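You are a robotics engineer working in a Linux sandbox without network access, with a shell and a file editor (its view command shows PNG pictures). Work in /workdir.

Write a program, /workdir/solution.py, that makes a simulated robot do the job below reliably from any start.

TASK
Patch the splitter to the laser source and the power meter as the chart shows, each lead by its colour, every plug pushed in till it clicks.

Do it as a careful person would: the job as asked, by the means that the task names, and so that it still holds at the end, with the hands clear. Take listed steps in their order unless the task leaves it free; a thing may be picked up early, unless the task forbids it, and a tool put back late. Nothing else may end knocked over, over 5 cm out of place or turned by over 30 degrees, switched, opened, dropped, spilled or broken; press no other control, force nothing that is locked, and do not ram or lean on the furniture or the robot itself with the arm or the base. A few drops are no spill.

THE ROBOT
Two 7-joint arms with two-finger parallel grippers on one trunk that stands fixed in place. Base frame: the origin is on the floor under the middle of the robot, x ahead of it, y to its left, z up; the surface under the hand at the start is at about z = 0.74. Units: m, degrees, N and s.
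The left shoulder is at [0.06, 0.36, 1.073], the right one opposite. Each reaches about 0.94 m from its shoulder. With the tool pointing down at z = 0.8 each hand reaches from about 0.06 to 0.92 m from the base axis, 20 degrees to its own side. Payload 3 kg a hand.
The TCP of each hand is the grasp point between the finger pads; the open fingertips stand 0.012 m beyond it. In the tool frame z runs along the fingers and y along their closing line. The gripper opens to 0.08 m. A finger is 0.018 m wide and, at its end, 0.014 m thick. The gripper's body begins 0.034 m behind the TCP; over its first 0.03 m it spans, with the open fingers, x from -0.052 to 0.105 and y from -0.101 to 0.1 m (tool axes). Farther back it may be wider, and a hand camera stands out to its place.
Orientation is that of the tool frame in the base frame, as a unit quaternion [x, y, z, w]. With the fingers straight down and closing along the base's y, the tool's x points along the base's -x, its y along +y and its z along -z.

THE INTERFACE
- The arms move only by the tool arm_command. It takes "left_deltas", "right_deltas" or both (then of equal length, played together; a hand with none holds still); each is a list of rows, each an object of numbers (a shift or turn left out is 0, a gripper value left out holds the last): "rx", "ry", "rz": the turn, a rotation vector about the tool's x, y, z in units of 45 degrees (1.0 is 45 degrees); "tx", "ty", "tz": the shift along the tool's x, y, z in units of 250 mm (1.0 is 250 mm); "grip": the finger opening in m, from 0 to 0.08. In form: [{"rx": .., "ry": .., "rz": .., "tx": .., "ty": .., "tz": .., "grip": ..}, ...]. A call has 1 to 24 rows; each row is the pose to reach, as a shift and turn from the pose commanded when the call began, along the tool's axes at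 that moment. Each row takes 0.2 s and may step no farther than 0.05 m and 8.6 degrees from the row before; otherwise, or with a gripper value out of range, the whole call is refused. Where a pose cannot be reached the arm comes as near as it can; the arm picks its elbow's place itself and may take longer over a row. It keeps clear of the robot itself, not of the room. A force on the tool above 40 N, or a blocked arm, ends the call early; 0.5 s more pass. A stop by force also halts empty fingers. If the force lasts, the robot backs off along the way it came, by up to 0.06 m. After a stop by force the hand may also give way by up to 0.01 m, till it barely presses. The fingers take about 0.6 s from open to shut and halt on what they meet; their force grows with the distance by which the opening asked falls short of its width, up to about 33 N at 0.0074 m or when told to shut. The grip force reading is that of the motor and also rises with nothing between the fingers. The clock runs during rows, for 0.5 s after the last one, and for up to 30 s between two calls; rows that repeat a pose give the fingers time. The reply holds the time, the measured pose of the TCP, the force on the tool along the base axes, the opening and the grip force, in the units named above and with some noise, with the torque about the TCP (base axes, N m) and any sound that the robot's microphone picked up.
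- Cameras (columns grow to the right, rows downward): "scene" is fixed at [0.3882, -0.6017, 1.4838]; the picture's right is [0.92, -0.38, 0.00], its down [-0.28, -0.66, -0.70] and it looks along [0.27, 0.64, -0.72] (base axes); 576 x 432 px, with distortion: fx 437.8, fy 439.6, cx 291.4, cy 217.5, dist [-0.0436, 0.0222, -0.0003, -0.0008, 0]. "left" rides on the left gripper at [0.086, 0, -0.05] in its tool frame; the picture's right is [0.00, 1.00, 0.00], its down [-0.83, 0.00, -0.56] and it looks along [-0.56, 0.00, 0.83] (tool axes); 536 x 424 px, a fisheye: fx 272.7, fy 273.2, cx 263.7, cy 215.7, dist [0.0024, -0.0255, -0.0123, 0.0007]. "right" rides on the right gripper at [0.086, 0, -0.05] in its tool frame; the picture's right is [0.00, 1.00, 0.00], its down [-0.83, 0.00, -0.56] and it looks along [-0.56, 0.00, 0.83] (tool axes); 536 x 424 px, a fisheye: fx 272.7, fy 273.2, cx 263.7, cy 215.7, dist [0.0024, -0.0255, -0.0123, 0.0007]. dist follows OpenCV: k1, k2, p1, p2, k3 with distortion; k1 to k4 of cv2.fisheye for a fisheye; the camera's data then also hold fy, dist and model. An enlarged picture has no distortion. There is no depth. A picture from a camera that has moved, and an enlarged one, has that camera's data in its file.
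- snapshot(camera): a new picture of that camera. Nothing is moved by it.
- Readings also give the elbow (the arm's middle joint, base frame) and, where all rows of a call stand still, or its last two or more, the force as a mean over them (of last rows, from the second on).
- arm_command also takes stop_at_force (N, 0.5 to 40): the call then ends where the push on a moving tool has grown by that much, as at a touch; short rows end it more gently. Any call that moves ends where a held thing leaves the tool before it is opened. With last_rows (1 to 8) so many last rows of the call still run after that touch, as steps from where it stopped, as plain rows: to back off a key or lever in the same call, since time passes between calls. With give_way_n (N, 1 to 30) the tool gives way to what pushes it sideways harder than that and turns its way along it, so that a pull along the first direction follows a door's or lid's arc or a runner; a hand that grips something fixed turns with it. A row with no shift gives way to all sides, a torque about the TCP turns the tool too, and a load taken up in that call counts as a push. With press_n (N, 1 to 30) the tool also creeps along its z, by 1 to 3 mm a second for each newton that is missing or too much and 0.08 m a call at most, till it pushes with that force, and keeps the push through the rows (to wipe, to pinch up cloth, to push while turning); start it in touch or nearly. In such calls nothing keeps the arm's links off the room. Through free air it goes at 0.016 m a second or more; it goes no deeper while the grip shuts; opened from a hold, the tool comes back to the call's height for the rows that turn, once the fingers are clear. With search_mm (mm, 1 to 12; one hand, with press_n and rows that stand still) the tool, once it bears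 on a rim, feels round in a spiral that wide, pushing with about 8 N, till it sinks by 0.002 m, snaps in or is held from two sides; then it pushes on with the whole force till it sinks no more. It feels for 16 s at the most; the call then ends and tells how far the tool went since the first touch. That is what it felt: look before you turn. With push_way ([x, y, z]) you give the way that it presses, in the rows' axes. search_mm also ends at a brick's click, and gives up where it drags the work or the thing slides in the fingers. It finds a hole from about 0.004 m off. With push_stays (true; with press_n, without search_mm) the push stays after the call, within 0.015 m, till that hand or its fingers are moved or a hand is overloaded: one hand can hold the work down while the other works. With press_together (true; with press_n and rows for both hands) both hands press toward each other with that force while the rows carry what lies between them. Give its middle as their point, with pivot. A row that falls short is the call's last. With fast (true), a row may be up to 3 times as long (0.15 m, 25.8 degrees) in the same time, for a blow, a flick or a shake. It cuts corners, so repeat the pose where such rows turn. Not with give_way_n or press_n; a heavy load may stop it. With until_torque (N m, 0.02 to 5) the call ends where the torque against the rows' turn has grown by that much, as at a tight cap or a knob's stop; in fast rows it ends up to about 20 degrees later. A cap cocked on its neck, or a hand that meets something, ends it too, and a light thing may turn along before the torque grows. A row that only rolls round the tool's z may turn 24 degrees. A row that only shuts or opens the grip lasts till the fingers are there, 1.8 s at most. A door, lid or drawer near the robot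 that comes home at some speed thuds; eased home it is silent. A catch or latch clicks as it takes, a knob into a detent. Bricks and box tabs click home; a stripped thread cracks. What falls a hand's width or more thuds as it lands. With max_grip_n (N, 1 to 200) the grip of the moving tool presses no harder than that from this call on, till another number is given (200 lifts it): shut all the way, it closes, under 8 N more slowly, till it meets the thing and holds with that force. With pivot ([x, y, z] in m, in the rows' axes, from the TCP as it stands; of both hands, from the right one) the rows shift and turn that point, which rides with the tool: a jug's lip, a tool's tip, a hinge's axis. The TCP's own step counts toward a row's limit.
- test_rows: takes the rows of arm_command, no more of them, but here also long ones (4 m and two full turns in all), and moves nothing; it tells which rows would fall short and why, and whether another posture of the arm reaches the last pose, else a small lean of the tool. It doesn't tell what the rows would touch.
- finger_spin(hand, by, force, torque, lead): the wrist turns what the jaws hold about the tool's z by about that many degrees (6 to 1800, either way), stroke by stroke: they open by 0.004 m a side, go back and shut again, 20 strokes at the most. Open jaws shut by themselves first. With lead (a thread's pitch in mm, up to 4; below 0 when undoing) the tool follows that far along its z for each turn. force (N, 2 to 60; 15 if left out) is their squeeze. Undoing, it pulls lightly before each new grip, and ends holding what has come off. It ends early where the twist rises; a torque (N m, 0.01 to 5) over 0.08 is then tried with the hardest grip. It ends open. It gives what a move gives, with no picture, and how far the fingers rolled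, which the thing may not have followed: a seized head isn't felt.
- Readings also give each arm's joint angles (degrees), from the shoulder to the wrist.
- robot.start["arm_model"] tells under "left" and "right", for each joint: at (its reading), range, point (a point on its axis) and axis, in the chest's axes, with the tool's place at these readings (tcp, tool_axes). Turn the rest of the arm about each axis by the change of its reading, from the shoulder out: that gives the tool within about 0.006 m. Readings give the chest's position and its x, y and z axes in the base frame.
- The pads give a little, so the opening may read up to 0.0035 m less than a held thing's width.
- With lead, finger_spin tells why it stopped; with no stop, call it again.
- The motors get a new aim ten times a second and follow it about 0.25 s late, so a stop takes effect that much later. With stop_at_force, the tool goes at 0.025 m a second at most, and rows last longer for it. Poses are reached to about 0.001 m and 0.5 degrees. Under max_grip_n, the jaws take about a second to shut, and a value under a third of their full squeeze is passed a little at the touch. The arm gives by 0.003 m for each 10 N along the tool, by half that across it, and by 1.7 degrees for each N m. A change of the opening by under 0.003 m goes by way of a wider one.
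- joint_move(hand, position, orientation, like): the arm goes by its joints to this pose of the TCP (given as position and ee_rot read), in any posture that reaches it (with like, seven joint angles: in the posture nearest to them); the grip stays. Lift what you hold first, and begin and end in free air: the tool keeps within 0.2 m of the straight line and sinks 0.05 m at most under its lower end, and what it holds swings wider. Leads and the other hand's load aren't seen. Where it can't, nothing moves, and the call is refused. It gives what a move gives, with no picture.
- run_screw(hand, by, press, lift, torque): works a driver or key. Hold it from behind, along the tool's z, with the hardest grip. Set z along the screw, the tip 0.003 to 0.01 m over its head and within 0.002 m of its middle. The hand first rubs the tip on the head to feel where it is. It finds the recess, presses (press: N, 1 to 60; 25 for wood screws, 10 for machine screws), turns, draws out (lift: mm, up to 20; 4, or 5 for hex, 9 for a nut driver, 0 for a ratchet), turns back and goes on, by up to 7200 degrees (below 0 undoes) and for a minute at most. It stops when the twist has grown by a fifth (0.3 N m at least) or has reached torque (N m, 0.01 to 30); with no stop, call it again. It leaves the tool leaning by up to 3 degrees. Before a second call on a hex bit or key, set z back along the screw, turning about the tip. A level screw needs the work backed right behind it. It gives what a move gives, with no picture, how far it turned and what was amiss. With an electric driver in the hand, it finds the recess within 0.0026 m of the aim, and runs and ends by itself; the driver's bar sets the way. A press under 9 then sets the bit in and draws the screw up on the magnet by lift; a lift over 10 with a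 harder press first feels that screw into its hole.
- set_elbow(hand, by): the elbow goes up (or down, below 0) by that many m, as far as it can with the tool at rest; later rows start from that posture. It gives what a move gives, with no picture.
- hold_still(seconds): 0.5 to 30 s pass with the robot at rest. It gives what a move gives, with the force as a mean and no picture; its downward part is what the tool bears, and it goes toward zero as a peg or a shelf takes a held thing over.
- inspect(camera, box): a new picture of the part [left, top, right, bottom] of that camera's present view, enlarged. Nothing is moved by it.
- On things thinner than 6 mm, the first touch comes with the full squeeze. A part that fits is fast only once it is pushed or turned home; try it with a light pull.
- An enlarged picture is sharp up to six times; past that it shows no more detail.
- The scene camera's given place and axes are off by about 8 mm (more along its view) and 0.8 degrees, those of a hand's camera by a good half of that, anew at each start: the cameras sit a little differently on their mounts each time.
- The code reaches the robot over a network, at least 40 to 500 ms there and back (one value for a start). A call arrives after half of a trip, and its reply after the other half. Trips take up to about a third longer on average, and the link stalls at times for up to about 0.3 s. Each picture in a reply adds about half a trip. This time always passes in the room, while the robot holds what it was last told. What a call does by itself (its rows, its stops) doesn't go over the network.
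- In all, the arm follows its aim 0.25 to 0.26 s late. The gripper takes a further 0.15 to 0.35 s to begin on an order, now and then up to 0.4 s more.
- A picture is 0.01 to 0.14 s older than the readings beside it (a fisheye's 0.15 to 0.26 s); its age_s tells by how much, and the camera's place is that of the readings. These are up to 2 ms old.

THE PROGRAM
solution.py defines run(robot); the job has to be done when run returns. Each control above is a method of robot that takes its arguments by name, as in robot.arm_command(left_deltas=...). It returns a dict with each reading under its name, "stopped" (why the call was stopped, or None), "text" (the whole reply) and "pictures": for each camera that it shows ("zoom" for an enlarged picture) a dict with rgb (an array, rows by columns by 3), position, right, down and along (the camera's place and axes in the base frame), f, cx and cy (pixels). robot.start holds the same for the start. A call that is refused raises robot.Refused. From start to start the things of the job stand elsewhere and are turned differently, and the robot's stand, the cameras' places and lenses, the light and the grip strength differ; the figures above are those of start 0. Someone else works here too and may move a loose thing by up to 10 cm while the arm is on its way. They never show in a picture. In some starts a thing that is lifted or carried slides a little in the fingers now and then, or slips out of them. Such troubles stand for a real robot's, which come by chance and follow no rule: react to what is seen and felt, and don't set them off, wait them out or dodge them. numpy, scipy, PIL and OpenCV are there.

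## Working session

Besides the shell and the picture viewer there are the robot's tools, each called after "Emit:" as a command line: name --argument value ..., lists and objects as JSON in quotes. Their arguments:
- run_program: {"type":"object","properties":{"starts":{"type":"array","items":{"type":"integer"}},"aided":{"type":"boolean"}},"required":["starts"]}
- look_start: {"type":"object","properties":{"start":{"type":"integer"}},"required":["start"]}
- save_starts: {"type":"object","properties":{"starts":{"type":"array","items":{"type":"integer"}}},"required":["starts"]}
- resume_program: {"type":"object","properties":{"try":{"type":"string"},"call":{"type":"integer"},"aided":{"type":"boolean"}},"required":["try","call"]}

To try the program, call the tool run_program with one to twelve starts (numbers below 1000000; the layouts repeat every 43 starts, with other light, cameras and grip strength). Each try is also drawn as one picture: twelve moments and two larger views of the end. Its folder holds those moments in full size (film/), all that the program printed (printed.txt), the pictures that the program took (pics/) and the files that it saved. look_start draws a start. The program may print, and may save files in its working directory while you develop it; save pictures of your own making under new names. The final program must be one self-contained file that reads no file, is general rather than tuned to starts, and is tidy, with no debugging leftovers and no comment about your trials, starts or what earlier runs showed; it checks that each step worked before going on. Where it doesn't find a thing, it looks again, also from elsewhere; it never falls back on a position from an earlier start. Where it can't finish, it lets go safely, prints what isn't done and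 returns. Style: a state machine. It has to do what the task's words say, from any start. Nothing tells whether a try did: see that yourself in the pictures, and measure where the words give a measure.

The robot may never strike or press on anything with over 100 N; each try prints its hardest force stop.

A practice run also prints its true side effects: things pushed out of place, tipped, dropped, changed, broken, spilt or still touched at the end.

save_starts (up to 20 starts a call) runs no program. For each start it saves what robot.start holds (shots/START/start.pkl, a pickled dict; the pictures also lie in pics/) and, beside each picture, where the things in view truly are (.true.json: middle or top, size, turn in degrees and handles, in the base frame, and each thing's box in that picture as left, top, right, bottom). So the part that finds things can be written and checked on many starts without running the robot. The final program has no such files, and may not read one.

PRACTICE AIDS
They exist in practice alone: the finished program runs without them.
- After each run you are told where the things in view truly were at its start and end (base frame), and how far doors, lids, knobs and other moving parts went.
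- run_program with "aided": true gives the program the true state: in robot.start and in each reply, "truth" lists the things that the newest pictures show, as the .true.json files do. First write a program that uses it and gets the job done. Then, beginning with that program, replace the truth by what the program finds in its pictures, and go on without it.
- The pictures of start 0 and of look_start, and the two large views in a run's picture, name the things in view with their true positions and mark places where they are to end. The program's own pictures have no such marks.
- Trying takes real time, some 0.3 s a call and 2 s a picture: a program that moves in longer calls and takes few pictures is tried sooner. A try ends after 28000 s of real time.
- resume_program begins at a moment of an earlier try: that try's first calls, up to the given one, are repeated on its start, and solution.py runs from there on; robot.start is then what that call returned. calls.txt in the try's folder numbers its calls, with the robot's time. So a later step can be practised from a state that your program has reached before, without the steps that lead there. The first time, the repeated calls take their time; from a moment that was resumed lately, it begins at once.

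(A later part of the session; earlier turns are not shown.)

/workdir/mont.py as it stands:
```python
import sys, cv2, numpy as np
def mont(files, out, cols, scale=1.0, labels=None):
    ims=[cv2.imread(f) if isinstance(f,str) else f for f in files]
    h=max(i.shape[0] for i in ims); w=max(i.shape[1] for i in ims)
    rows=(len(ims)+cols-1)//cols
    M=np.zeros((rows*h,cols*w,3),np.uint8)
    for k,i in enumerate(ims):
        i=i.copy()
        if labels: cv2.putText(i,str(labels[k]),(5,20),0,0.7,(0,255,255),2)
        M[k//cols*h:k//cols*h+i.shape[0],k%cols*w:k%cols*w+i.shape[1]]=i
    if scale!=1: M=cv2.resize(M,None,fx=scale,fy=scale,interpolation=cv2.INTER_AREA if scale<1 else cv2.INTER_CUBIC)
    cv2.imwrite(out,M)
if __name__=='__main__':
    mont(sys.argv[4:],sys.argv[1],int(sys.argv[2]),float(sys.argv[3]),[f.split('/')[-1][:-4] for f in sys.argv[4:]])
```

View /workdir/tmp/b.png

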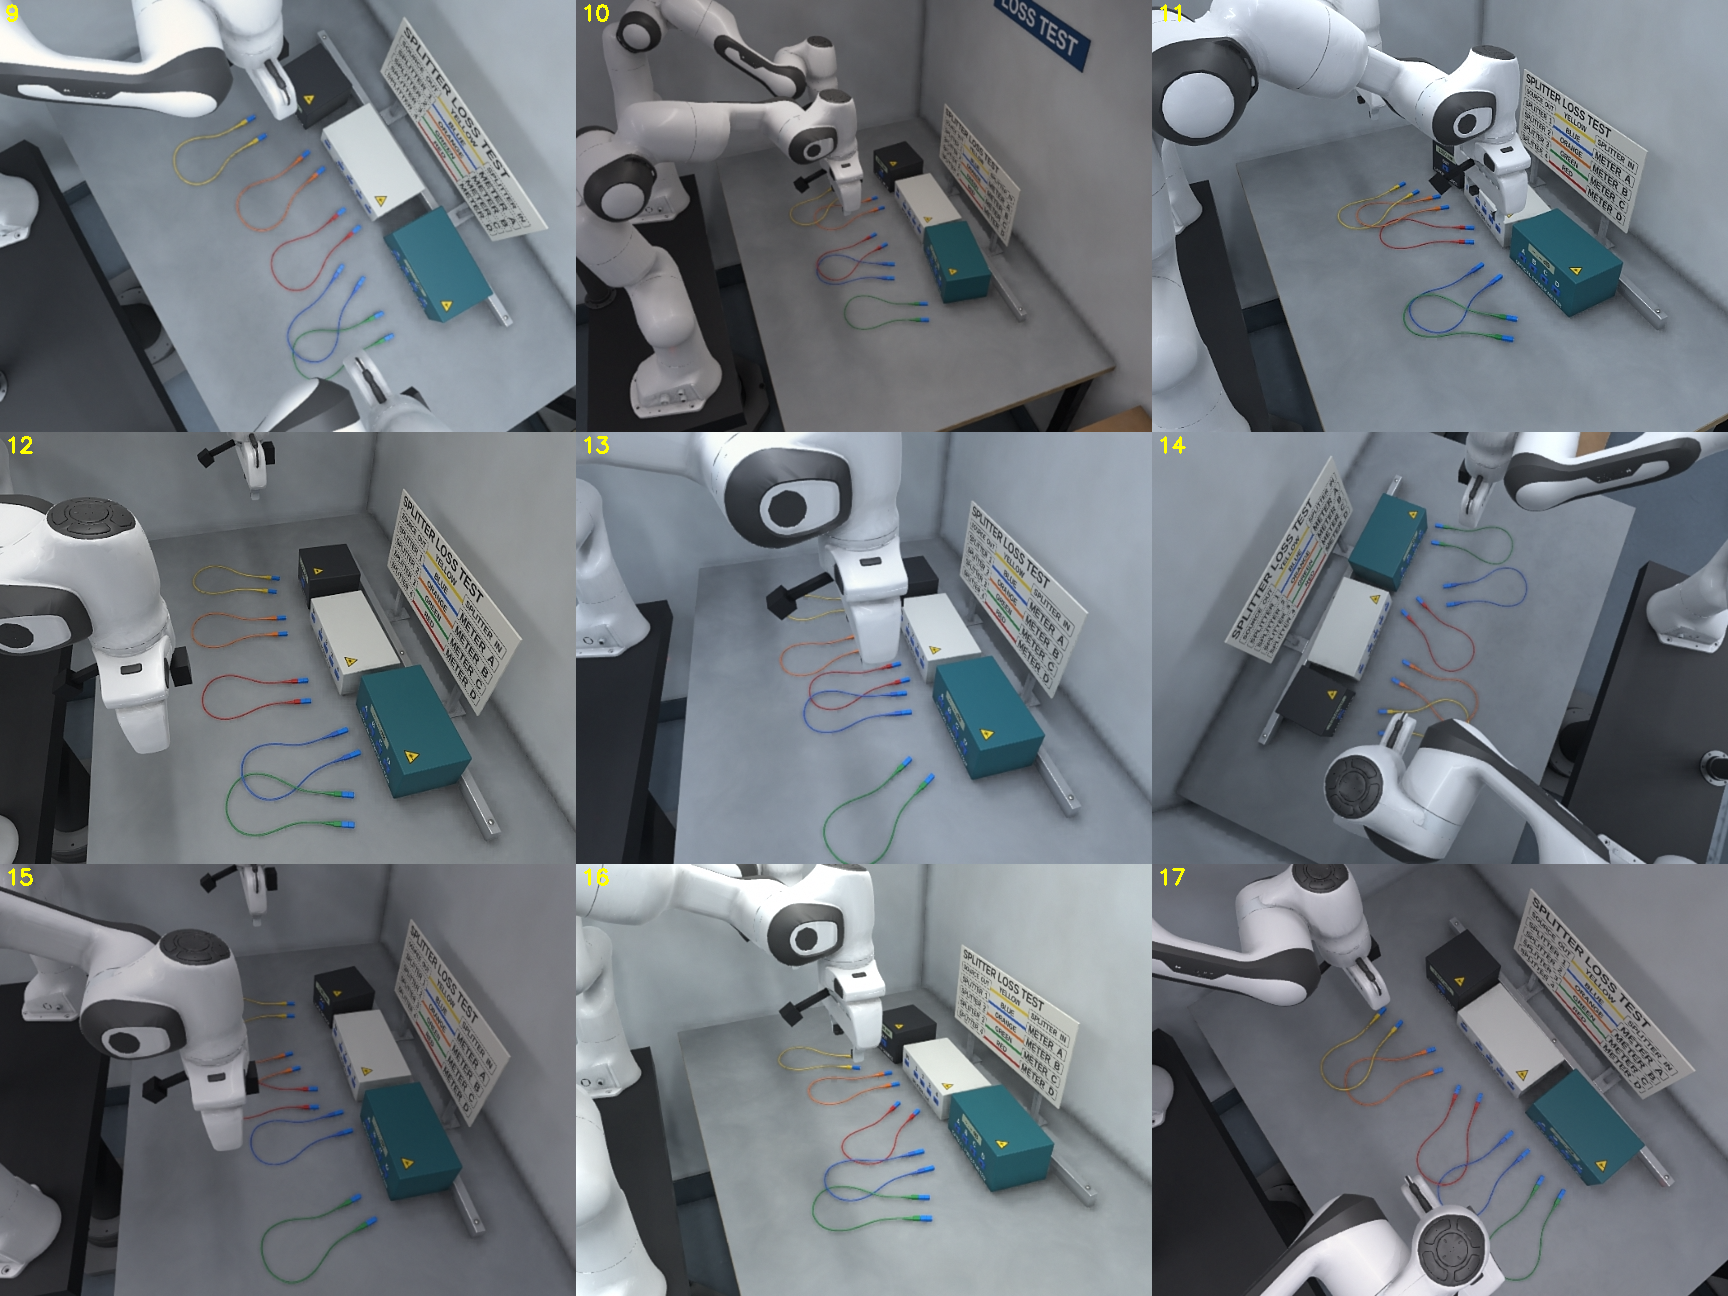

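```bash
cd /workdir; cat > stats.py <<'E'
import json, numpy as np, pickle
for s in range(40):
    T={}
    for c in ('scene','left','right'):
        for t in json.load(open(f'shots/{s}/pics/000_{c}.true.json'))['things']:
            T[(t['name'],tuple(t['centre']))]=t
    d=pickle.load(open(f'shots/{s}/start.pkl','rb'))
    out=f'{s:2d} '
    for k,t in sorted(T.items()):
        if 'plug' in t['name']: out+=f"{t['name'][0]}({t['centre'][0]*1000:.0f},{t['centre'][1]*1000:.0f},{t['yaw']+90:.0f}{'' if t['tilt']==90 else ',t'+str(t['tilt'])}) "
        elif 'lead' not in t['name']: out+=f"[{t['name'][:5]} {t['centre']} {t['yaw']}] "
    print(out, d['chest position'])
E
python3 stats.py;  python3 -c "
from mont import *
mont([f'shots/{i}/pics/000_{c}.png' for i in (0,3,8) for c in ('left','right')],'tmp/a.png',2,1.5)
"
```

```text
 0 b(687,-81,32) b(717,-129,32) g(607,-216,24) g(630,-267,24) o(688,167,8) o(695,111,8) [power [0.84, -0.161, 0.792] -91.0] r(681,52,18) r(699,-1,18) y(694,281,-23) y(716,332,-23)  [0.0, -0.0001, 1.0731]
 1 b(626,-152,11) b(637,-207,11) g(707,-392,8) g(715,-447,8) [laser [0.841, 0.215, 0.792] -80.0] o(658,58,9) o(666,3,9) r(697,-84,8) r(705,-139,8) y(625,244,4) y(629,188,4)  [0.0, -0.0001, 1.073]
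 2 b(700,-298,-22) b(720,-246,-21) g(732,-429,6) g(737,-485,6) [laser [0.838, 0.147, 0.792] -88.0] o(695,48,-16) o(710,102,-16) r(678,-163,-10) r(687,-117,-10) y(649,173,-21) y(670,225,-21)  [-0.0, -0.0001, 1.073]
 3 b(662,-148,16) b(678,-202,16) g(659,-373,-30) g(691,-326,-31) o(704,16,-4) o(708,72,-4) [power [0.83, -0.27, 0.792] -93.0] r(671,-26,13) r(684,-81,13) y(726,263,9) y(734,208,9)  [0.0, -0.0001, 1.0731]
 4 b(693,-249,-11,t89) b(709,-186,-12) g(686,-396,-38) g(722,-358,-33) o(697,0,-26) o(722,50,-26) [power [0.85, -0.257, 0.792] -85.0] r(700,-74,8) r(708,-129,8) y(715,258,11) y(738,216,8)  [0.0001, 0.0001, 1.0729]
 5 b(718,-248,-4) b(721,-192,-4) g(669,-322,37) g(702,-367,37) [laser [0.846, 0.222, 0.792] -83.0] o(652,61,-24) o(675,112,-24) r(682,15,15) r(697,-39,15) y(681,245,-16) y(697,299,-16)  [0.0, 0.0, 1.073]
 6 b(713,-186,18) b(730,-240,18) g(706,-358,19) g(725,-411,19) [laser [0.854, 0.154, 0.792] -90.0] o(668,91,21) o(688,39,21,t89) r(693,-79,-15) r(720,-26,-20) y(722,142,-9) y(731,198,-9)  [-0.0, 0.0001, 1.0731]
 7 b(660,-261,-36) b(693,-215,-36) g(665,-398,8) g(673,-454,8) o(645,-30,2) o(653,29,-3) [power [0.844, -0.322, 0.792] -91.0] r(661,-148,-6,t89) r(666,-93,-6) y(709,225,1) y(710,169,1)  [-0.0, -0.0, 1.073]
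 8 b(625,-85,25) b(649,-135,25) g(695,-202,-29) g(722,-153,-29) [laser [0.855, 0.317, 0.792] -91.0] o(676,191,-13) o(689,246,-13,t89) r(648,45,-10) r(657,100,-10) y(723,343,14) y(736,289,14)  [0.0001, 0.0002, 1.0728]
 9 b(658,-188,24) b(685,-238,25) g(671,-371,-6) g(678,-316,-5,t89) [laser [0.837, 0.222, 0.792] -86.0] o(730,98,10) o(740,43,10) r(730,-68,9) r(739,-123,9) y(659,193,0) y(659,249,0)  [0.0001, -0.0002, 1.0728]
10 b(637,-212,-23) b(659,-161,-23,t89) g(671,-387,-20) g(691,-334,-20) [laser [0.849, 0.214, 0.792] -84.0] o(715,136,4) o(719,80,4) r(651,-37,17) r(668,-90,17) y(616,241,29) y(642,192,29,t89)  [-0.0001, -0.0001, 1.0729]
11 b(673,-167,18) b(692,-220,19) g(624,-365,-38) g(660,-322,-38,t89) o(698,83,-11) o(698,135,-5) [power [0.838, -0.27, 0.792] -86.0] r(693,-66,-28) r(720,-17,-28) y(637,223,19) y(655,171,19,t89)  [0.0001, 0.0001, 1.0729]
12 b(733,-271,8) b(741,-326,8) g(684,-449,-18) g(701,-396,-18,t89) [laser [0.841, 0.158, 0.792] -92.0] o(674,31,-9) o(683,86,-9) r(678,-176,-8) r(686,-120,-8) y(682,193,-21) y(703,245,-21)  [-0.0001, 0.0001, 1.0731]
13 b(705,-86,-7) b(712,-30,-7,t89) g(671,-217,33) g(701,-264,33) o(669,191,9) o(678,135,9) [power [0.856, -0.169, 0.792] -90.0] r(726,60,5) r(731,4,5) y(698,304,-9) y(707,359,-9)  [0.0, -0.0001, 1.073]
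14 b(630,-146,32) b(660,-193,32) g(742,-297,12) g(753,-352,12) o(672,65,-6) o(678,120,-6) [power [0.862, -0.22, 0.792] -90.0] r(713,-108,-25) r(736,-57,-25) y(653,249,24) y(676,199,23)  [0.0001, -0.0001, 1.073]
15 b(732,-201,8) b(739,-256,8) g(713,-421,18) g(730,-474,18) [laser [0.851, 0.163, 0.792] -79.0] o(649,11,9) o(658,-44,9) r(678,-168,-10) r(687,-113,-10) y(681,169,-11) y(692,224,-11)  [-0.0001, -0.0, 1.0729]
16 b(668,-272,-2) b(672,-216,-2,t89) g(601,-388,-23) g(622,-336,-23,t89) [laser [0.845, 0.2, 0.792] -85.0] o(731,46,-4) o(735,102,-4) r(701,-46,34) r(732,-93,34) y(667,166,-30) y(695,214,-30)  [-0.0001, 0.0001, 1.073]
17 b(697,-236,6) b(702,-292,5) g(693,-365,21) g(713,-417,21) [laser [0.858, 0.15, 0.792] -88.0] o(654,-5,-17) o(671,48,-17) r(667,-85,33) r(697,-132,33) y(630,195,15) y(645,141,15)  [0.0001, -0.0001, 1.073]
18 b(647,-122,-6) b(656,-61,-3,t89) g(619,-270,-9) g(628,-215,-9) o(643,108,-11) o(654,163,-11) [power [0.841, -0.169, 0.792] -85.0] r(732,71,19) r(748,17,19) y(736,308,10) y(745,253,10)  [-0.0002, -0.0, 1.073]
19 b(621,-220,12) b(632,-275,12) g(680,-335,3) g(682,-391,3) [laser [0.846, 0.163, 0.792] -84.0] o(681,43,-2) o(684,99,-2) r(738,-21,11) r(748,-76,11) y(660,136,-17) y(676,190,-17)  [0.0, -0.0001, 1.0729]
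20 b(719,-91,4) b(723,-147,4) g(692,-329,-16) g(708,-275,-16) o(667,103,-6) o(673,159,-6) [power [0.849, -0.181, 0.792] -97.0] r(742,8,-3) r(745,64,-3) y(644,310,-3) y(646,366,-3)  [0.0, 0.0001, 1.0728]
21 b(633,-123,37) b(669,-196,24) g(750,-407,5) g(754,-462,5) o(702,80,16) o(717,26,16) [power [0.839, -0.269, 0.792] -91.0] r(710,-77,11) r(719,-134,14) y(694,260,19) y(712,207,19)  [-0.0001, -0.0001, 1.073]
22 b(656,-132,-1) b(656,-76,-1) g(662,-202,36) g(695,-247,36) o(685,157,19) o(703,104,19) [power [0.859, -0.161, 0.792] -89.0] r(723,-36,13) r(735,-91,13) y(646,319,27) y(672,269,27)  [0.0003, 0.0001, 1.073]
23 b(643,-132,-21) b(662,-80,-21) g(669,-333,-33) g(700,-286,-33) [laser [0.838, 0.307, 0.792] -97.0] o(694,180,36) o(729,136,36) r(731,-15,-13) r(748,40,-16) y(691,316,24) y(714,265,24)  [-0.0001, 0.0001, 1.0729]
24 b(659,-151,-7) b(666,-95,-7,t89) g(616,-307,33) g(646,-354,33) [laser [0.843, 0.266, 0.792] -78.0] o(663,69,-19) o(681,122,-19) r(675,11,18) r(693,-42,19) y(685,206,-34) y(716,252,-34)  [-0.0001, 0.0, 1.073]
25 b(666,-211,3) b(669,-267,3) g(706,-361,-34) g(737,-314,-34) [laser [0.838, 0.205, 0.792] -99.0] o(682,-14,-7) o(689,41,-7) r(706,-152,-14) r(720,-98,-14) y(686,274,25) y(710,223,25)  [-0.0, -0.0001, 1.0729]
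26 b(741,-197,6) b(746,-252,6) g(618,-337,-25) g(641,-286,-25) o(683,148,33) o(714,100,35) [power [0.862, -0.22, 0.792] -90.0] r(686,20,23,t89) r(718,-29,26) y(664,264,-26) y(688,315,-26)  [-0.0001, 0.0, 1.073]
27 b(719,-81,-2) b(721,-25,-2) g(576,-274,-36) g(609,-228,-36) o(711,219,17) o(727,165,17) [power [0.836, -0.169, 0.792] -93.0] r(677,67,7) r(683,13,7,t89) y(684,345,32) y(713,298,32)  [0.0, -0.0, 1.0729]
28 b(657,-102,-26) b(681,-51,-26) g(648,-319,-1) g(650,-263,-1) o(681,115,-5) o(686,171,-5) [power [0.846, -0.16, 0.792] -84.0] r(660,59,2) r(661,4,2,t89) y(711,394,12) y(723,339,12)  [0.0001, -0.0, 1.0729]
29 b(707,-223,-17) b(718,-172,-15) g(583,-373,-38) g(618,-329,-38) [laser [0.843, 0.205, 0.792] -88.0] o(685,49,34) o(717,3,34) r(627,-29,53,t88) r(718,-69,5,t89) y(637,241,13) y(650,187,13)  [-0.0, 0.0, 1.073]
30 b(668,-222,-27) b(694,-173,-27) g(661,-361,3) g(664,-417,3) [laser [0.836, 0.225, 0.792] -82.0] o(665,101,28) o(691,52,28) r(679,-38,8) r(693,-84,5) y(647,185,-10) y(656,240,-10)  [-0.0, 0.0001, 1.0729]
31 b(678,-252,-9) b(726,-219,-7) g(628,-365,27) g(654,-415,27) [laser [0.836, 0.146, 0.792] -89.0] o(703,15,7) o(710,-40,7) r(676,-91,16) r(692,-145,16) y(662,225,4) y(666,169,4)  [-0.0001, -0.0, 1.0728]
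32 b(689,-183,18) b(706,-237,18) g(716,-397,32) g(746,-444,32) o(714,70,-15) o(728,124,-15) [power [0.83, -0.276, 0.792] -93.0] r(677,-67,-8) r(685,-12,-8) y(668,182,-39) y(703,226,-39)  [0.0001, -0.0001, 1.073]
33 b(675,-83,24) b(697,-135,24) g(636,-213,5,t89) g(641,-269,5) o(672,129,-7,t89) o(680,185,-8) [power [0.848, -0.163, 0.792] -87.0] r(700,7,-31) r(729,54,-31) y(677,362,5) y(682,306,5)  [0.0001, 0.0, 1.073]
34 b(726,-204,-5) b(731,-148,-5) g(685,-293,17) g(702,-346,17) o(630,49,29) o(657,-1,29,t89) [power [0.851, -0.261, 0.792] -86.0] r(696,-112,-3,t89) r(697,-57,-2) y(627,249,23) y(649,198,23)  [0.0, -0.0, 1.0731]
35 b(701,-170,-14) b(715,-116,-14) g(683,-238,27) g(708,-288,27) [laser [0.863, 0.302, 0.792] -90.0] o(696,109,-5) o(701,165,-5) r(710,-9,1) r(711,-65,0) y(660,385,38) y(694,341,38)  [0.0002, -0.0001, 1.073]
36 b(682,-214,15) b(696,-268,14) g(693,-416,-11) g(704,-361,-11) [laser [0.828, 0.211, 0.792] -85.0] o(693,40,-24) o(716,91,-24) r(658,-35,37) r(692,-79,37) y(640,195,-9) y(649,251,-9)  [0.0001, 0.0001, 1.073]
37 b(583,-235,-14) b(621,-104,12) g(647,-357,-21) g(677,-315,-15) [laser [0.862, 0.26, 0.792] -90.0] o(704,99,31) o(733,51,31) r(702,-60,9) r(709,-115,8) y(688,295,-12) y(700,349,-12)  [-0.0001, 0.0001, 1.073]
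38 b(697,-134,21) b(717,-187,21) g(680,-237,11,t89) g(691,-293,11) o(688,167,28) o(714,117,28) [power [0.831, -0.164, 0.792] -88.0] r(677,51,2,t89) r(679,-5,2) y(651,287,-19) y(669,340,-19)  [-0.0001, -0.0, 1.0729]
39 b(669,-189,1) b(670,-245,1) g(807,-401,32) g(837,-449,32) o(666,100,2) o(667,44,2,t89) [power [0.838, -0.251, 0.792] -91.0] r(704,-103,-24) r(727,-52,-24) y(690,231,-28) y(717,280,-28)  [0.0001, 0.0001, 1.073]
```

View /workdir/tmp/a.png

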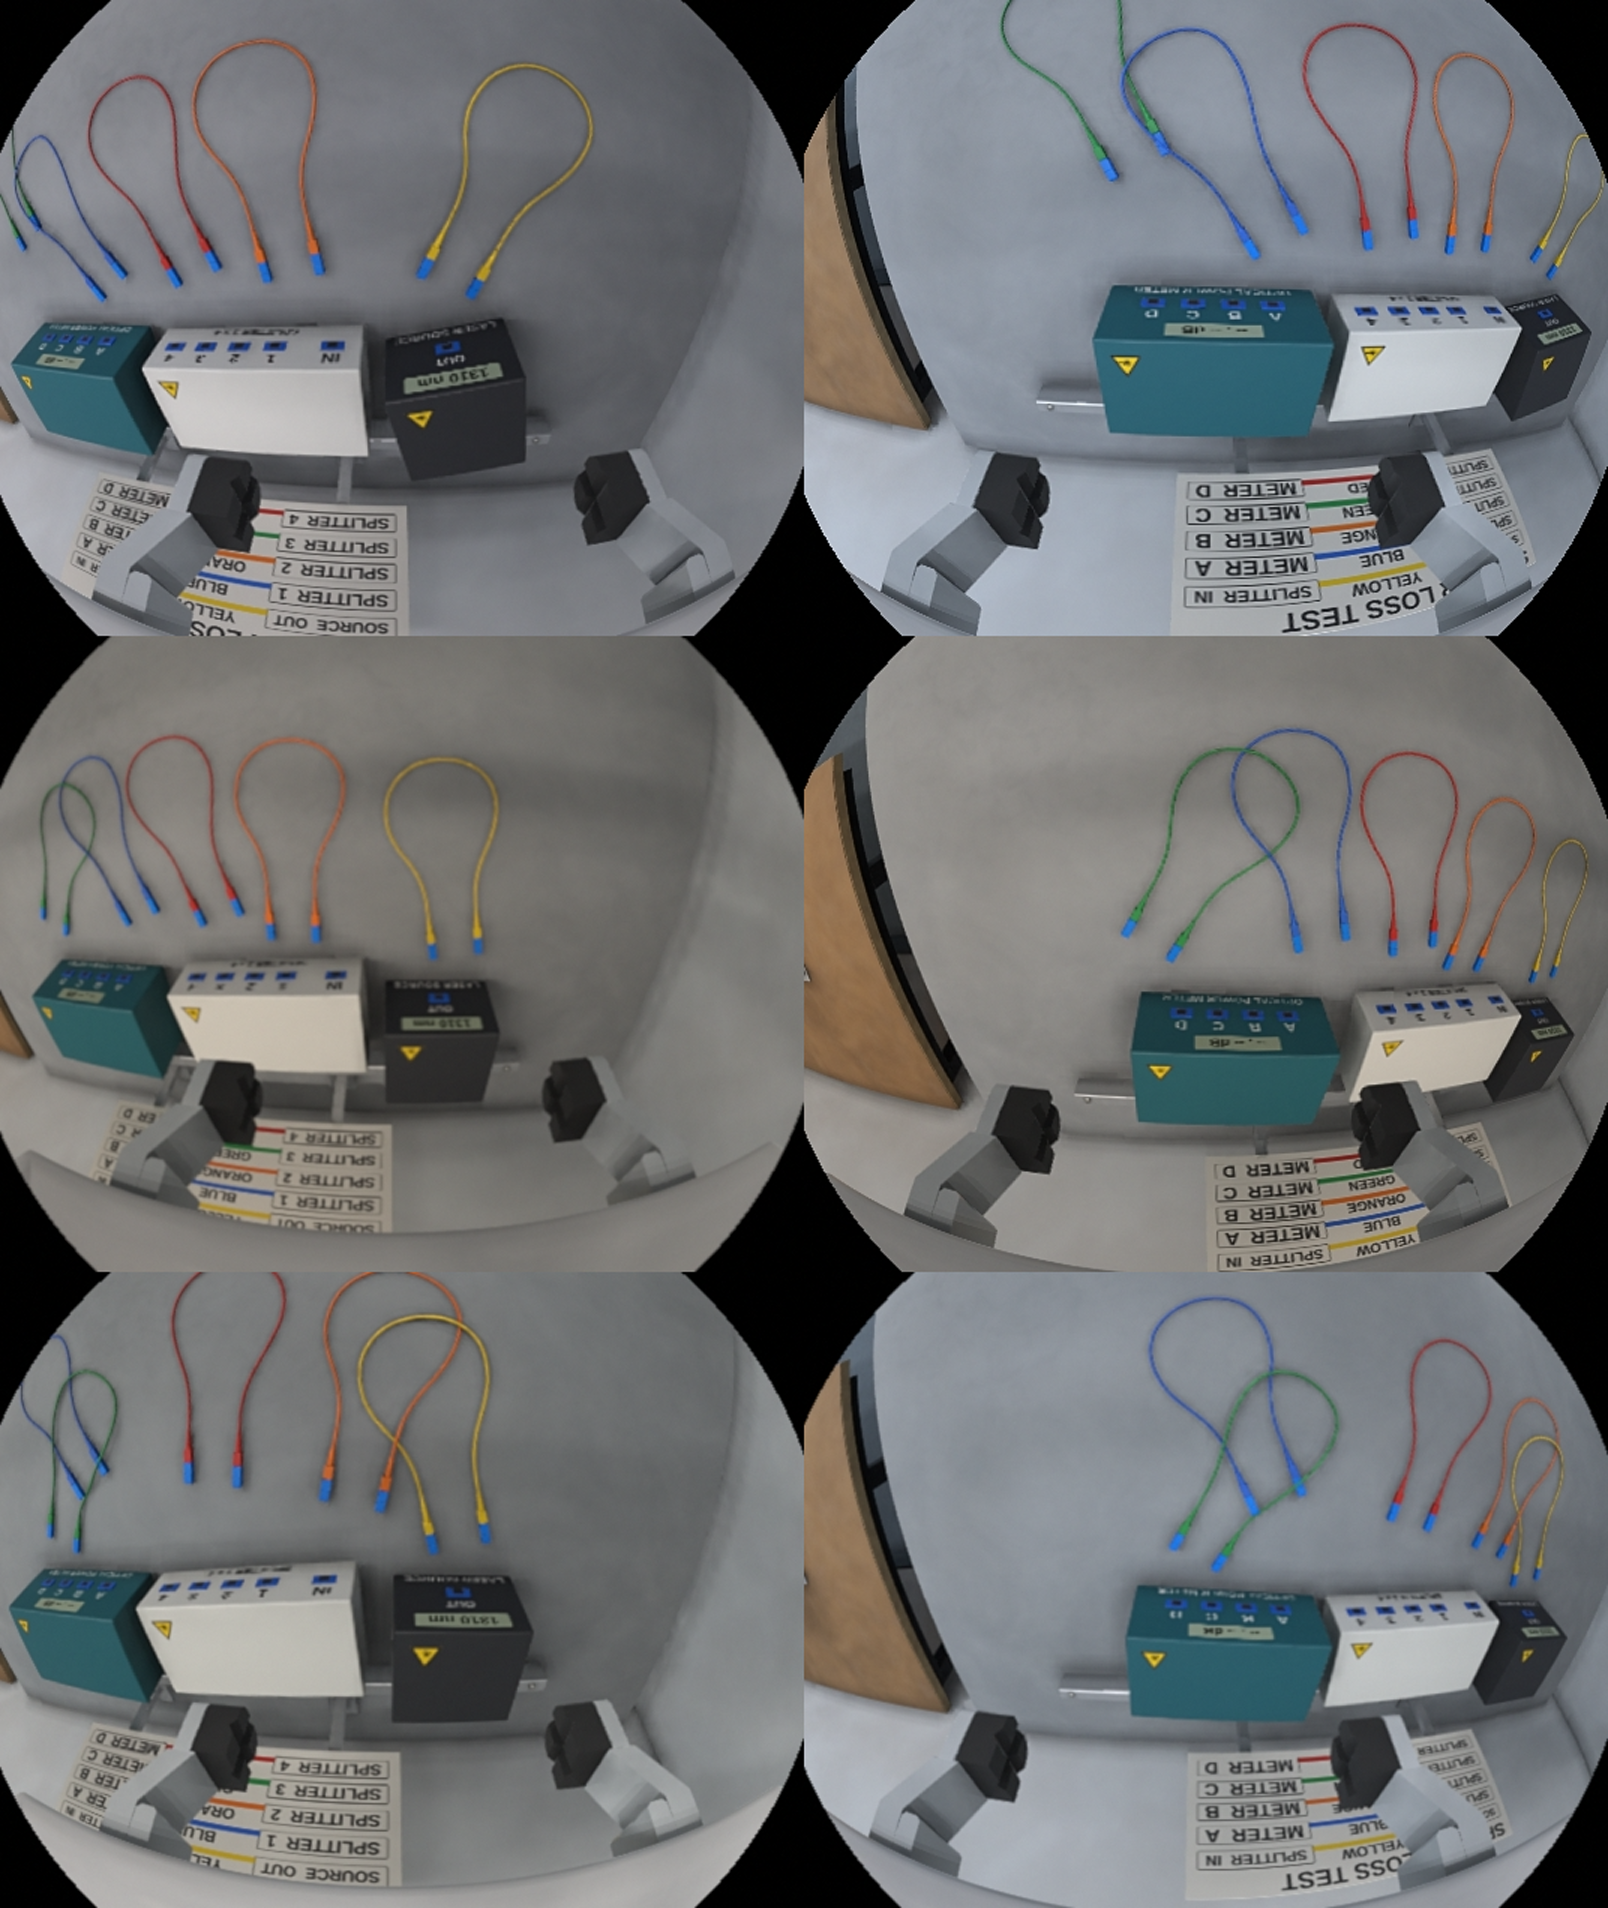

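```bash
cd /workdir; cat > xlib.py <<'E'
import numpy as np, pickle, time
from scipy.spatial.transform import Rotation as Rot
DOWN=Rot.from_quat([0,1,0,0]).as_matrix()
def ori(yaw=0,tilt=0):
    return Rot.from_euler('z',yaw,degrees=True).as_matrix()@Rot.from_euler('y',-tilt,degrees=True).as_matrix()@DOWN
class X:
    def __init__(s,robot):
        s.r=robot; s.last=robot.start; s.n=0; s.log=[]
    def pose(s,h):
        return np.array(s.last[h+'_position']),Rot.from_quat(s.last[h+'_ee_rot']).as_matrix()
    def call(s,name,**k):
        t=time.time()
        r=getattr(s.r,name)(**k)
        if 'left_position' in r: s.last=r
        s.log.append((name,k,r))
        return r
    def rows(s,h,p,R,grip=None,step=0.045,ang=8.0):
        p0,R0=s.pose(h)
        d=R0.T@(np.array(p)-p0); rv=Rot.from_matrix(R0.T@R).as_rotvec(degrees=True)
        n=max(1,int(np.ceil(max(np.linalg.norm(d)/step,np.linalg.norm(rv)/ang))))
        out=[]
        for i in range(1,n+1):
            a=i/n
            row=dict(zip(('tx','ty','tz','rx','ry','rz'),map(float,list(a*d/0.25)+list(a*rv/45))))
            if grip is not None: row['grip']=grip
            out.append(row)
        return out
    def move(s,h,p,R,grip=None,step=0.045,hold=0,**k):
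        while True:
            rows=s.rows(h,p,R,grip,step)
            rows+= [rows[-1]]*hold
            r=s.call('arm_command',**{h+'_deltas':rows[:24]},**k)
            if len(rows)<=24 or r['stopped']: break
        pp,RR=s.pose(h)
        print('move',h,np.round(p,4),'err',np.round((pp-p)*1000,1),np.round(Rot.from_matrix(RR@R.T).as_rotvec(degrees=True),2),'F',r[h+'_contact_force'],'gap',r[h+'_finger_gap'],'stop',r['stopped'],list(r['pictures']),'t',r['time_s'])
        return r
    def save(s,name='log.pkl'):
        pickle.dump(s.log,open(name,'wb'))
E
cat > e1.py <<'E'
def run(robot):
    x=X(robot)
    r=x.move('left',[0.66,0.28,0.86],ori(0,15))
    print(r['text'])
    r=x.call('snapshot',camera='left'); print(r['text'], r.keys())
    r=x.call('inspect',camera='left',box=[180,130,360,270]); print(r['text']); print({k:v for k,v in r['pictures']['zoom'].items() if k!='rgb'}, r['pictures']['zoom']['rgb'].shape)
    r=x.move('left',[0.70,0.281,0.79],ori(-23,15),grip=0.03)
    r=x.call('snapshot',camera='left')
    r=x.call('inspect',camera='left',box=[180,130,360,270])
    r=x.move('left',[0.70,0.12,0.82],ori(0,25))
    r=x.call('snapshot',camera='left')
    r=x.call('inspect',camera='left',box=[180,130,360,270])
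    r=x.move('left',[0.60,0.12,0.9],ori(0,0))
    r=x.move('right',[0.60,-0.22,0.95],ori(90,45))
    r=x.call('snapshot',camera='right')
    r=x.call('inspect',camera='right',box=[140,100,400,320])
    r=x.call('snapshot',camera='scene')
    x.save()
E
cat xlib.py e1.py > solution.py
```

```text
(no output)
```

Emit:
run_program --starts '[0]' --aided true

```text
start 0: the program ran to its end; ended at 11 s after 14 calls; force stops 0; side effects: none; picture: runs/004_start0/film.png
truly, at the start (base frame, m): yellow test lead middle [0.589, 0.356, 0.742]; yellow plug middle [0.716, 0.332, 0.744], turned -113.0 degrees; yellow plug middle [0.694, 0.281, 0.744], turned -113.0 degrees; blue test lead middle [0.593, -0.173, 0.744]; blue plug middle [0.687, -0.081, 0.744], turned -58.0 degrees; blue plug middle [0.717, -0.129, 0.744], turned -58.0 degrees; orange test lead middle [0.567, 0.121, 0.742]; orange plug middle [0.688, 0.167, 0.744], turned -82.0 degrees; orange plug middle [0.695, 0.111, 0.744], turned -82.0 degrees; green test lead middle [0.504, -0.294, 0.742]; green plug middle [0.607, -0.216, 0.744], turned -66.0 degrees; green plug middle [0.63, -0.267, 0.744], turned -66.0 degrees; red test lead middle [0.57, -0.013, 0.742]; red plug middle [0.681, 0.052, 0.744], turned -72.0 degrees; red plug middle [0.699, -0.001, 0.744], turned -72.0 degrees; power meter middle [0.84, -0.161, 0.792], turned -91.0 degrees
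truly, at the end (base frame, m): yellow test lead middle [0.589, 0.356, 0.742]; yellow plug middle [0.716, 0.332, 0.744], turned -113.0 degrees; yellow plug middle [0.694, 0.281, 0.744], turned -113.0 degrees; blue test lead middle [0.593, -0.173, 0.744]; blue plug middle [0.687, -0.081, 0.744], turned -58.0 degrees; blue plug middle [0.717, -0.129, 0.744], turned -58.0 degrees; orange test lead middle [0.567, 0.121, 0.742]; orange plug middle [0.688, 0.167, 0.744], turned -82.0 degrees; orange plug middle [0.695, 0.111, 0.744], turned -82.0 degrees; green test lead middle [0.504, -0.294, 0.742]; green plug middle [0.607, -0.216, 0.744], turned -66.0 degrees; green plug middle [0.63, -0.267, 0.744], turned -66.0 degrees; red test lead middle [0.57, -0.013, 0.742]; red plug middle [0.681, 0.052, 0.744], turned -72.0 degrees; red plug middle [0.699, -0.001, 0.744], turned -72.0 degrees; test splitter middle [0.844, 0.095, 0.779], turned -88.0 degrees
move left [0.66 0.28 0.86] err [0.1 0.  1.5] [-0.11  0.07 -0.01] F [-0.3, 0.4, 0.6] gap 0.08 stop None [] t 1.6
time_s: 1.6
left_position: [0.6601, 0.28, 0.8615]
left_ee_rot: [0.0, 0.992, -0.001, 0.13]
left_contact_force: [-0.3, 0.4, 0.6]
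left_torque: [0.02, 0.0, 0.02]
left_finger_gap: 0.08
left_grip_force: 0.0
left_joint angles: [6.3, 23.8, 0.9, 125.8, -7.7, 15.8, 14.2]
left_elbow: [0.2593, 0.3372, 1.3279]
right_position: [0.6382, -0.1695, 1.0877]
right_ee_rot: [0.0, 1.0, 0.0, 0.0]
right_contact_force: [-0.8, -0.4, 1.6]
right_torque: [0.0, -0.04, 0.03]
right_finger_gap: 0.0798
right_grip_force: 0.0
right_joint angles: [12.8, 9.9, 5.8, 103.3, -1.1, 66.7, 18.9]
right_elbow: [0.1905, -0.3248, 1.3713]
left joints allow a turn about the tool's z of: [260.0, -150.0]
chest position: [-0.0004, -0.0001, 1.0731]
chest axes: [[1.0, 0.0, 0.0004], [0.0, 1.0, 0.0001], [-0.0004, -0.0001, 1.0]]
taken dict_keys(['stopped', 'text', 'taken', 'truth', 'pictures'])
2.76 times; it has an f, cx and cy of its own
{'position': array([0.5646, 0.2797, 0.888 ]), 'right': array([1.1e-03, 1.0e+00, 9.0e-04]), 'down': array([ 0.6551, -0.0014,  0.7555]), 'along': array([ 7.555e-01, -2.000e-04, -6.551e-01]), 'f': 754.0, 'cx': 247.6, 'cy': 316.4, 'age_s': 0.152} (536, 536, 3)
move left [0.7   0.281 0.79 ] err [ 0.1  0.3 -1.1] [ 0.24 -0.07 -0.13] F [0.0, -1.0, 0.0] gap 0.0294 stop None [] t 3.0
move left [0.7  0.12 0.82] err [-0.1  0.3 -0.8] [-0.27  0.18  0.17] F [0.2, -0.2, -0.1] gap 0.0294 stop None [] t 5.4
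move left [0.6  0.12 0.9 ] err [-0.1  0.   0.2] [ 0.11 -0.34 -0.11] F [0.0, 0.2, -0.2] gap 0.0294 stop None [] t 7.8
move right [ 0.6  -0.22  0.95] err [-0.7  0.7  0.2] [ 0.15 -0.44 -0.01] F [0.8, 1.0, 0.4] gap 0.0798 stop None [] t 10.9
```

```bash
cd /workdir; ls runs/004_start0 runs/004_start0/pics; cat runs/004_start0/calls.txt | cut -c1-150; python3 mont.py tmp/a.png 3 1 $(ls runs/004_start0/pics/*.png | grep -v 000_)
```

```text
runs/004_start0:
calls.txt
film
film.png
log.pkl
pics
printed.txt
solution.py

runs/004_start0/pics:
000_left.json
000_left.png
000_right.json
000_right.png
000_scene.json
000_scene.png
002_left.json
002_left.png
003_zoom.json
003_zoom.png
005_left.json
005_left.png
006_zoom.json
006_zoom.png
009_left.json
009_left.png
010_zoom.json
010_zoom.png
014_right.json
014_right.png
015_zoom.json
015_zoom.png
016_scene.json
016_scene.png
1 1.6 s arm_command
2 1.6 s snapshot
3 1.8 s inspect
4 3.0 s arm_command
5 3.1 s snapshot
6 3.2 s inspect
7 5.4 s arm_command
8 5.5 s snapshot
9 5.6 s inspect
10 7.8 s arm_command
11 10.9 s arm_command
12 11.0 s snapshot
13 11.2 s inspect
14 11.3 s snapshot
```

View /workdir/tmp/a.png

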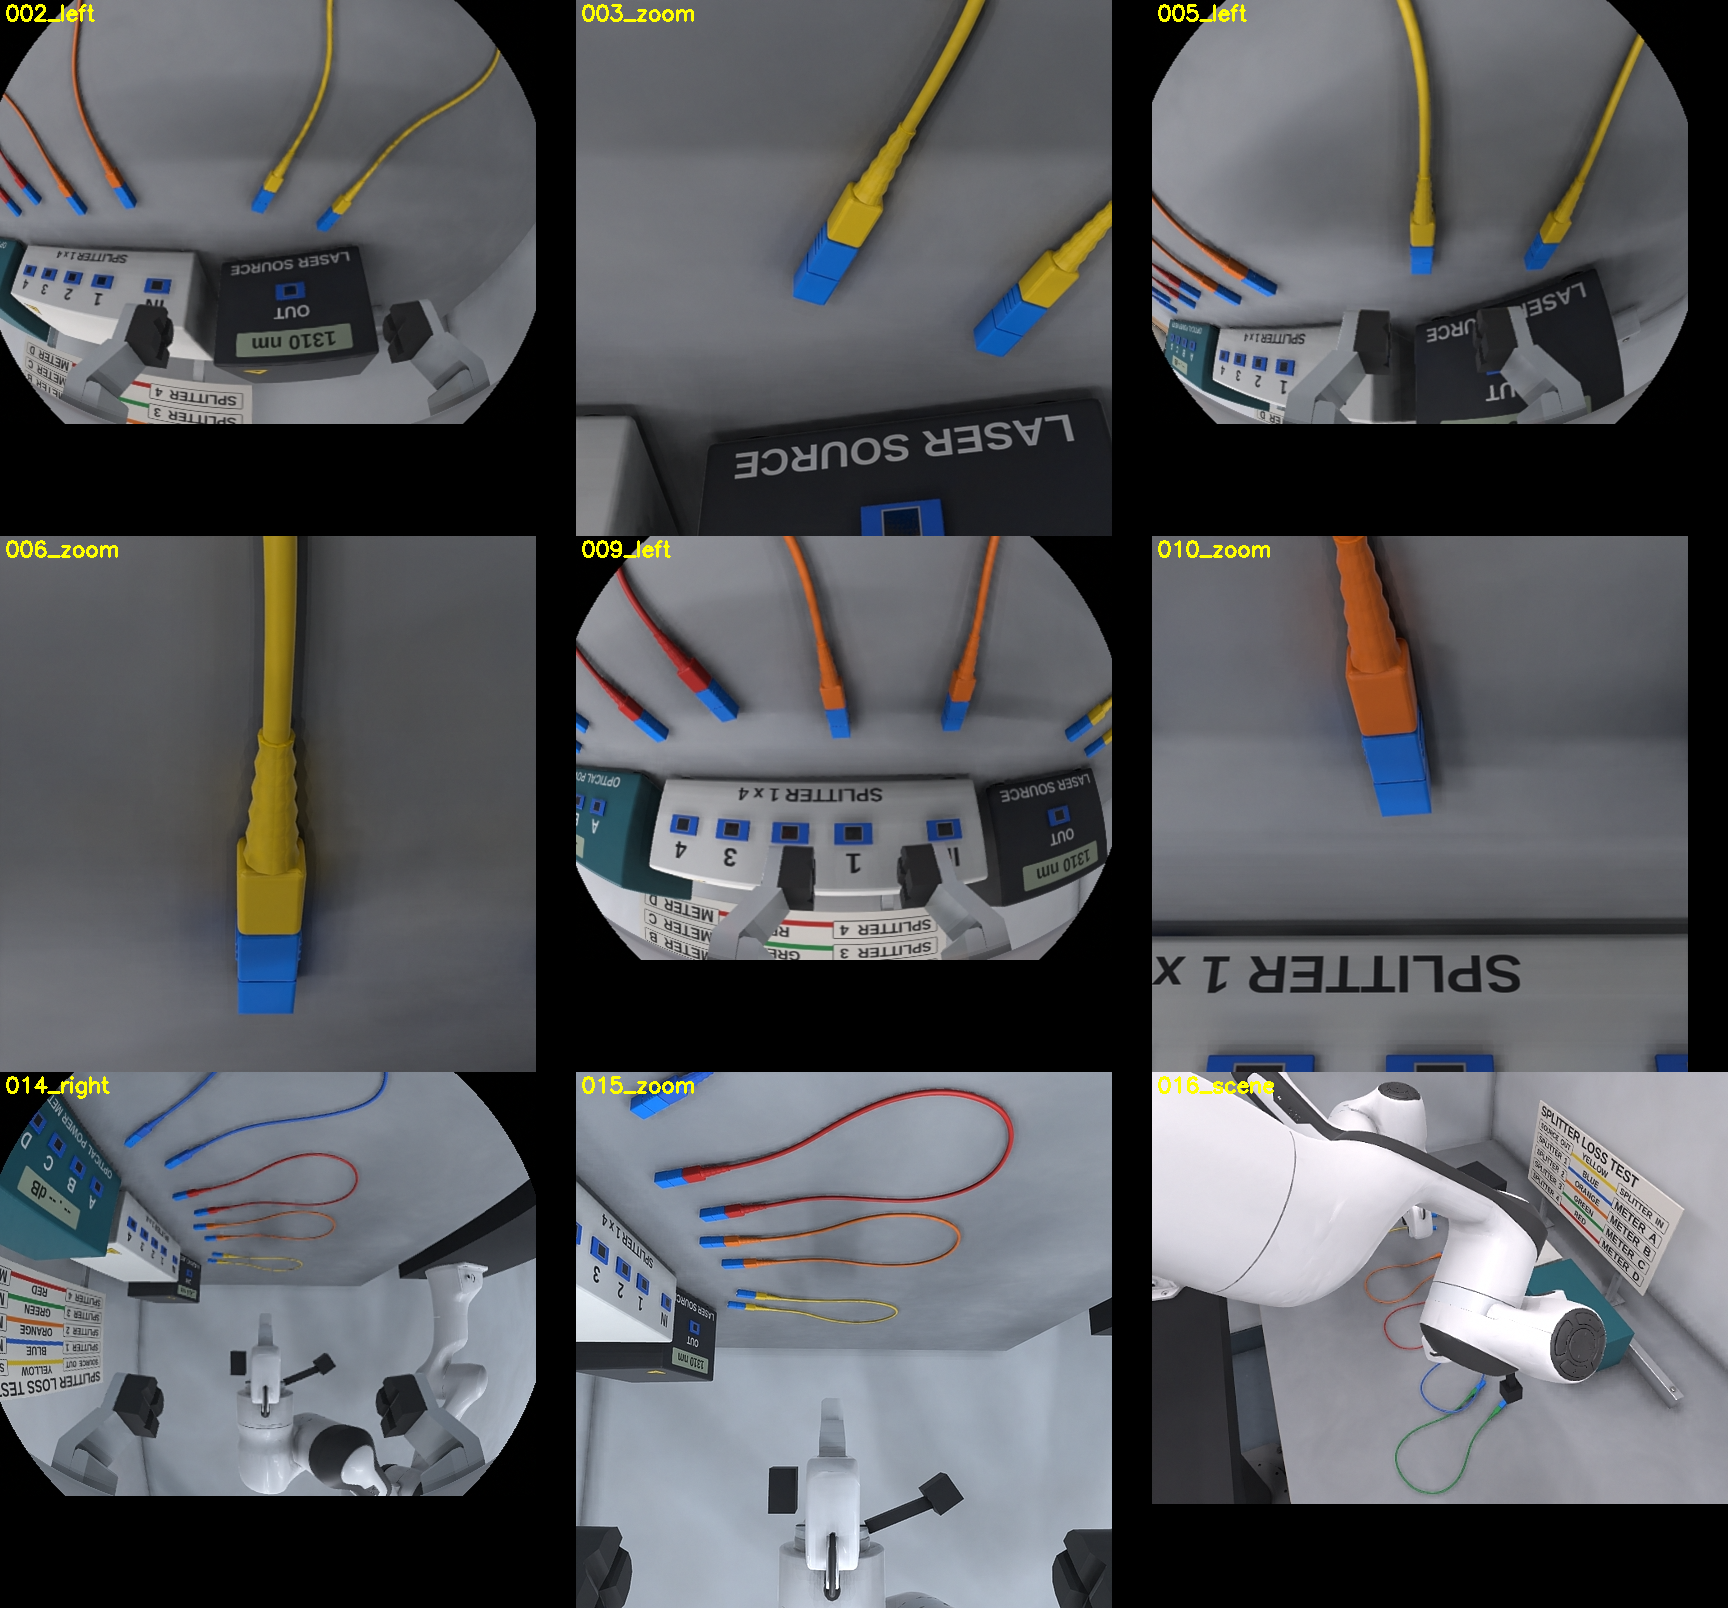

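```bash
cd /workdir; cat > geo.py <<'E'
import numpy as np, cv2, pickle
def rays(p,uv):
    uv=np.asarray(uv,float).reshape(-1,2)
    K=np.array([[p['f'],0,p['cx']],[0,p.get('fy',p['f']),p['cy']],[0,0,1.]])
    m=p.get('model')
    if m=='fisheye': n=cv2.fisheye.undistortPoints(uv[None],K,np.array(p['dist'],float)).reshape(-1,2)
    elif m=='radial': n=cv2.undistortPoints(uv[:,None],K,np.array(p['dist'],float)).reshape(-1,2)
    else: n=(uv-K[:2,2])/np.diag(K)[:2]
    d=np.c_[n,np.ones(len(n))]@np.array([p['right'],p['down'],p['along']])
    return d/np.linalg.norm(d,axis=1)[:,None]
def proj(p,X):
    X=np.asarray(X,float); sh=X.shape[:-1]
    c=(X.reshape(-1,3)-p['position'])@np.array([p['right'],p['down'],p['along']]).T
    m=p.get('model')
    if m=='fisheye':
        r=np.hypot(c[:,0],c[:,1]); t=np.arctan2(r,c[:,2]); k=p['dist']
        td=t*(1+k[0]*t**2+k[1]*t**4+k[2]*t**6+k[3]*t**8); n=c[:,:2]*(td/np.maximum(r,1e-12))[:,None]
    else: n=c[:,:2]/c[:,2:]
    return (n*[p['f'],p.get('fy',p['f'])]+[p['cx'],p['cy']]).reshape(sh+(2,))
def hit(p,uv,n,d):
    r=rays(p,uv); n=np.asarray(n,float); t=(d-p['position']@n)/(r@n)
    return p['position']+r*t[:,None]
def rect(p,o,a,b,ra,rb,res):
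    u=np.arange(ra[0],ra[1],res); v=np.arange(rb[0],rb[1],res)
    X=np.asarray(o)+u[None,:,None]*np.asarray(a)+v[:,None,None]*np.asarray(b)
    m=proj(p,X).astype(np.float32)
    return cv2.remap(p['rgb'],m[...,0],m[...,1],cv2.INTER_LINEAR)
def grid(im,ra,rb,res,step=0.01):
    im=im.copy()
    for u in np.arange(np.ceil(ra[0]/step)*step,ra[1],step):
        x=int(round((u-ra[0])/res)); im[::3,min(x,im.shape[1]-1)]=(255,255,0); cv2.putText(im,f'{u*1000:.0f}',(x+1,10),0,0.33,(255,0,255),1)
    for v in np.arange(np.ceil(rb[0]/step)*step,rb[1],step):
        y=int(round((v-rb[0])/res)); im[min(y,im.shape[0]-1),::3]=(255,255,0); cv2.putText(im,f'{v*1000:.0f}',(1,y-1),0,0.33,(255,0,255),1)
    return im
def pics(path):
    L=pickle.load(open(path,'rb'))
    return [p for n,k,r in L for p in r['pictures'].values()],L
def save(f,im): cv2.imwrite(f,im[...,::-1])
E
python3 - <<'E'
from geo import *
from mont import mont
P,L=pics('runs/004_start0/log.pkl')
p=P[7]
a=grid(rect(p,[0.6,0.12,0.9],[-1,0,0],[0,0,-1],(-0.07,0.13),(-0.14,0.03),0.0003),(-0.07,0.13),(-0.14,0.03),0.0003)
p=P[3]
y=np.radians(-23); d=np.array([np.cos(y),np.sin(y),0]); e=np.array([-d[1],d[0],0])
b=grid(rect(p,[0.694,0.281,0.7474],d,-e,(-0.04,0.04),(-0.015,0.015),0.0001),(-0.04,0.04),(-0.015,0.015),0.0001,0.005)
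mont([a[...,::-1],b[...,::-1]],'tmp/a.png',2)
print([t for t in L[-1][2]['truth']])
E
```

```text
[{'name': 'yellow test lead', 'centre': [0.589, 0.356, 0.742], 'corners': [[0.512, 0.348, 0.741], [0.671, 0.29, 0.744], [0.693, 0.342, 0.744], [0.55, 0.422, 0.741]], 'top_z': 0.744}, {'name': 'yellow plug', 'centre': [0.716, 0.332, 0.744], 'size': [0.009, 0.007, 0.057], 'yaw': -113.0, 'tilt': 90, 'foot_top_z': [0.74, 0.747]}, {'name': 'yellow plug', 'centre': [0.694, 0.281, 0.744], 'size': [0.009, 0.007, 0.057], 'yaw': -113.0, 'tilt': 90, 'foot_top_z': [0.74, 0.747]}, {'name': 'blue test lead', 'centre': [0.593, -0.173, 0.744], 'corners': [[0.515, -0.168, 0.742], [0.553, -0.242, 0.745], [0.696, -0.142, 0.744], [0.666, -0.094, 0.744]], 'top_z': 0.749}, {'name': 'blue plug', 'centre': [0.687, -0.081, 0.744], 'size': [0.009, 0.007, 0.057], 'yaw': -58.0, 'tilt': 90, 'foot_top_z': [0.74, 0.747]}, {'name': 'blue plug', 'centre': [0.717, -0.129, 0.744], 'size': [0.009, 0.007, 0.057], 'yaw': -58.0, 'tilt': 90, 'foot_top_z': [0.74, 0.747]}, {'name': 'orange test lead', 'centre': [0.567, 0.121, 0.742], 'corners': [[0.499, 0.158, 0.741], [0.513, 0.069, 0.741], [0.671, 0.108, 0.744], [0.663, 0.163, 0.744]], 'top_z': 0.744}, {'name': 'orange plug', 'centre': [0.688, 0.167, 0.744], 'size': [0.009, 0.007, 0.057], 'yaw': -82.0, 'tilt': 90, 'foot_top_z': [0.74, 0.747]}, {'name': 'orange plug', 'centre': [0.695, 0.111, 0.744], 'size': [0.009, 0.007, 0.057], 'yaw': -82.0, 'tilt': 90, 'foot_top_z': [0.74, 0.747]}, {'name': 'green test lead', 'centre': [0.504, -0.294, 0.742], 'corners': [[0.429, -0.278, 0.741], [0.467, -0.361, 0.741], [0.608, -0.278, 0.744], [0.585, -0.227, 0.744]], 'top_z': 0.744}, {'name': 'green plug', 'centre': [0.607, -0.216, 0.744], 'size': [0.009, 0.007, 0.057], 'yaw': -66.0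, 'tilt': 90, 'foot_top_z': [0.74, 0.747]}, {'name': 'green plug', 'centre': [0.63, -0.267, 0.744], 'size': [0.009, 0.007, 0.057], 'yaw': -66.0, 'tilt': 90, 'foot_top_z': [0.74, 0.747]}, {'name': 'red test lead', 'centre': [0.57, -0.013, 0.742], 'corners': [[0.498, 0.01, 0.741], [0.517, -0.071, 0.741], [0.676, -0.008, 0.744], [0.658, 0.045, 0.744]], 'top_z': 0.744}, {'name': 'red plug', 'centre': [0.681, 0.052, 0.744], 'size': [0.009, 0.007, 0.057], 'yaw': -72.0, 'tilt': 90, 'foot_top_z': [0.74, 0.747]}, {'name': 'red plug', 'centre': [0.699, -0.001, 0.744], 'size': [0.009, 0.007, 0.057], 'yaw': -72.0, 'tilt': 90, 'foot_top_z': [0.74, 0.747]}, {'name': 'test splitter', 'centre': [0.844, 0.095, 0.779], 'size': [0.24, 0.13, 0.079], 'yaw': -88.0, 'tilt': 0, 'foot_top_z': [0.74, 0.819]}]
```

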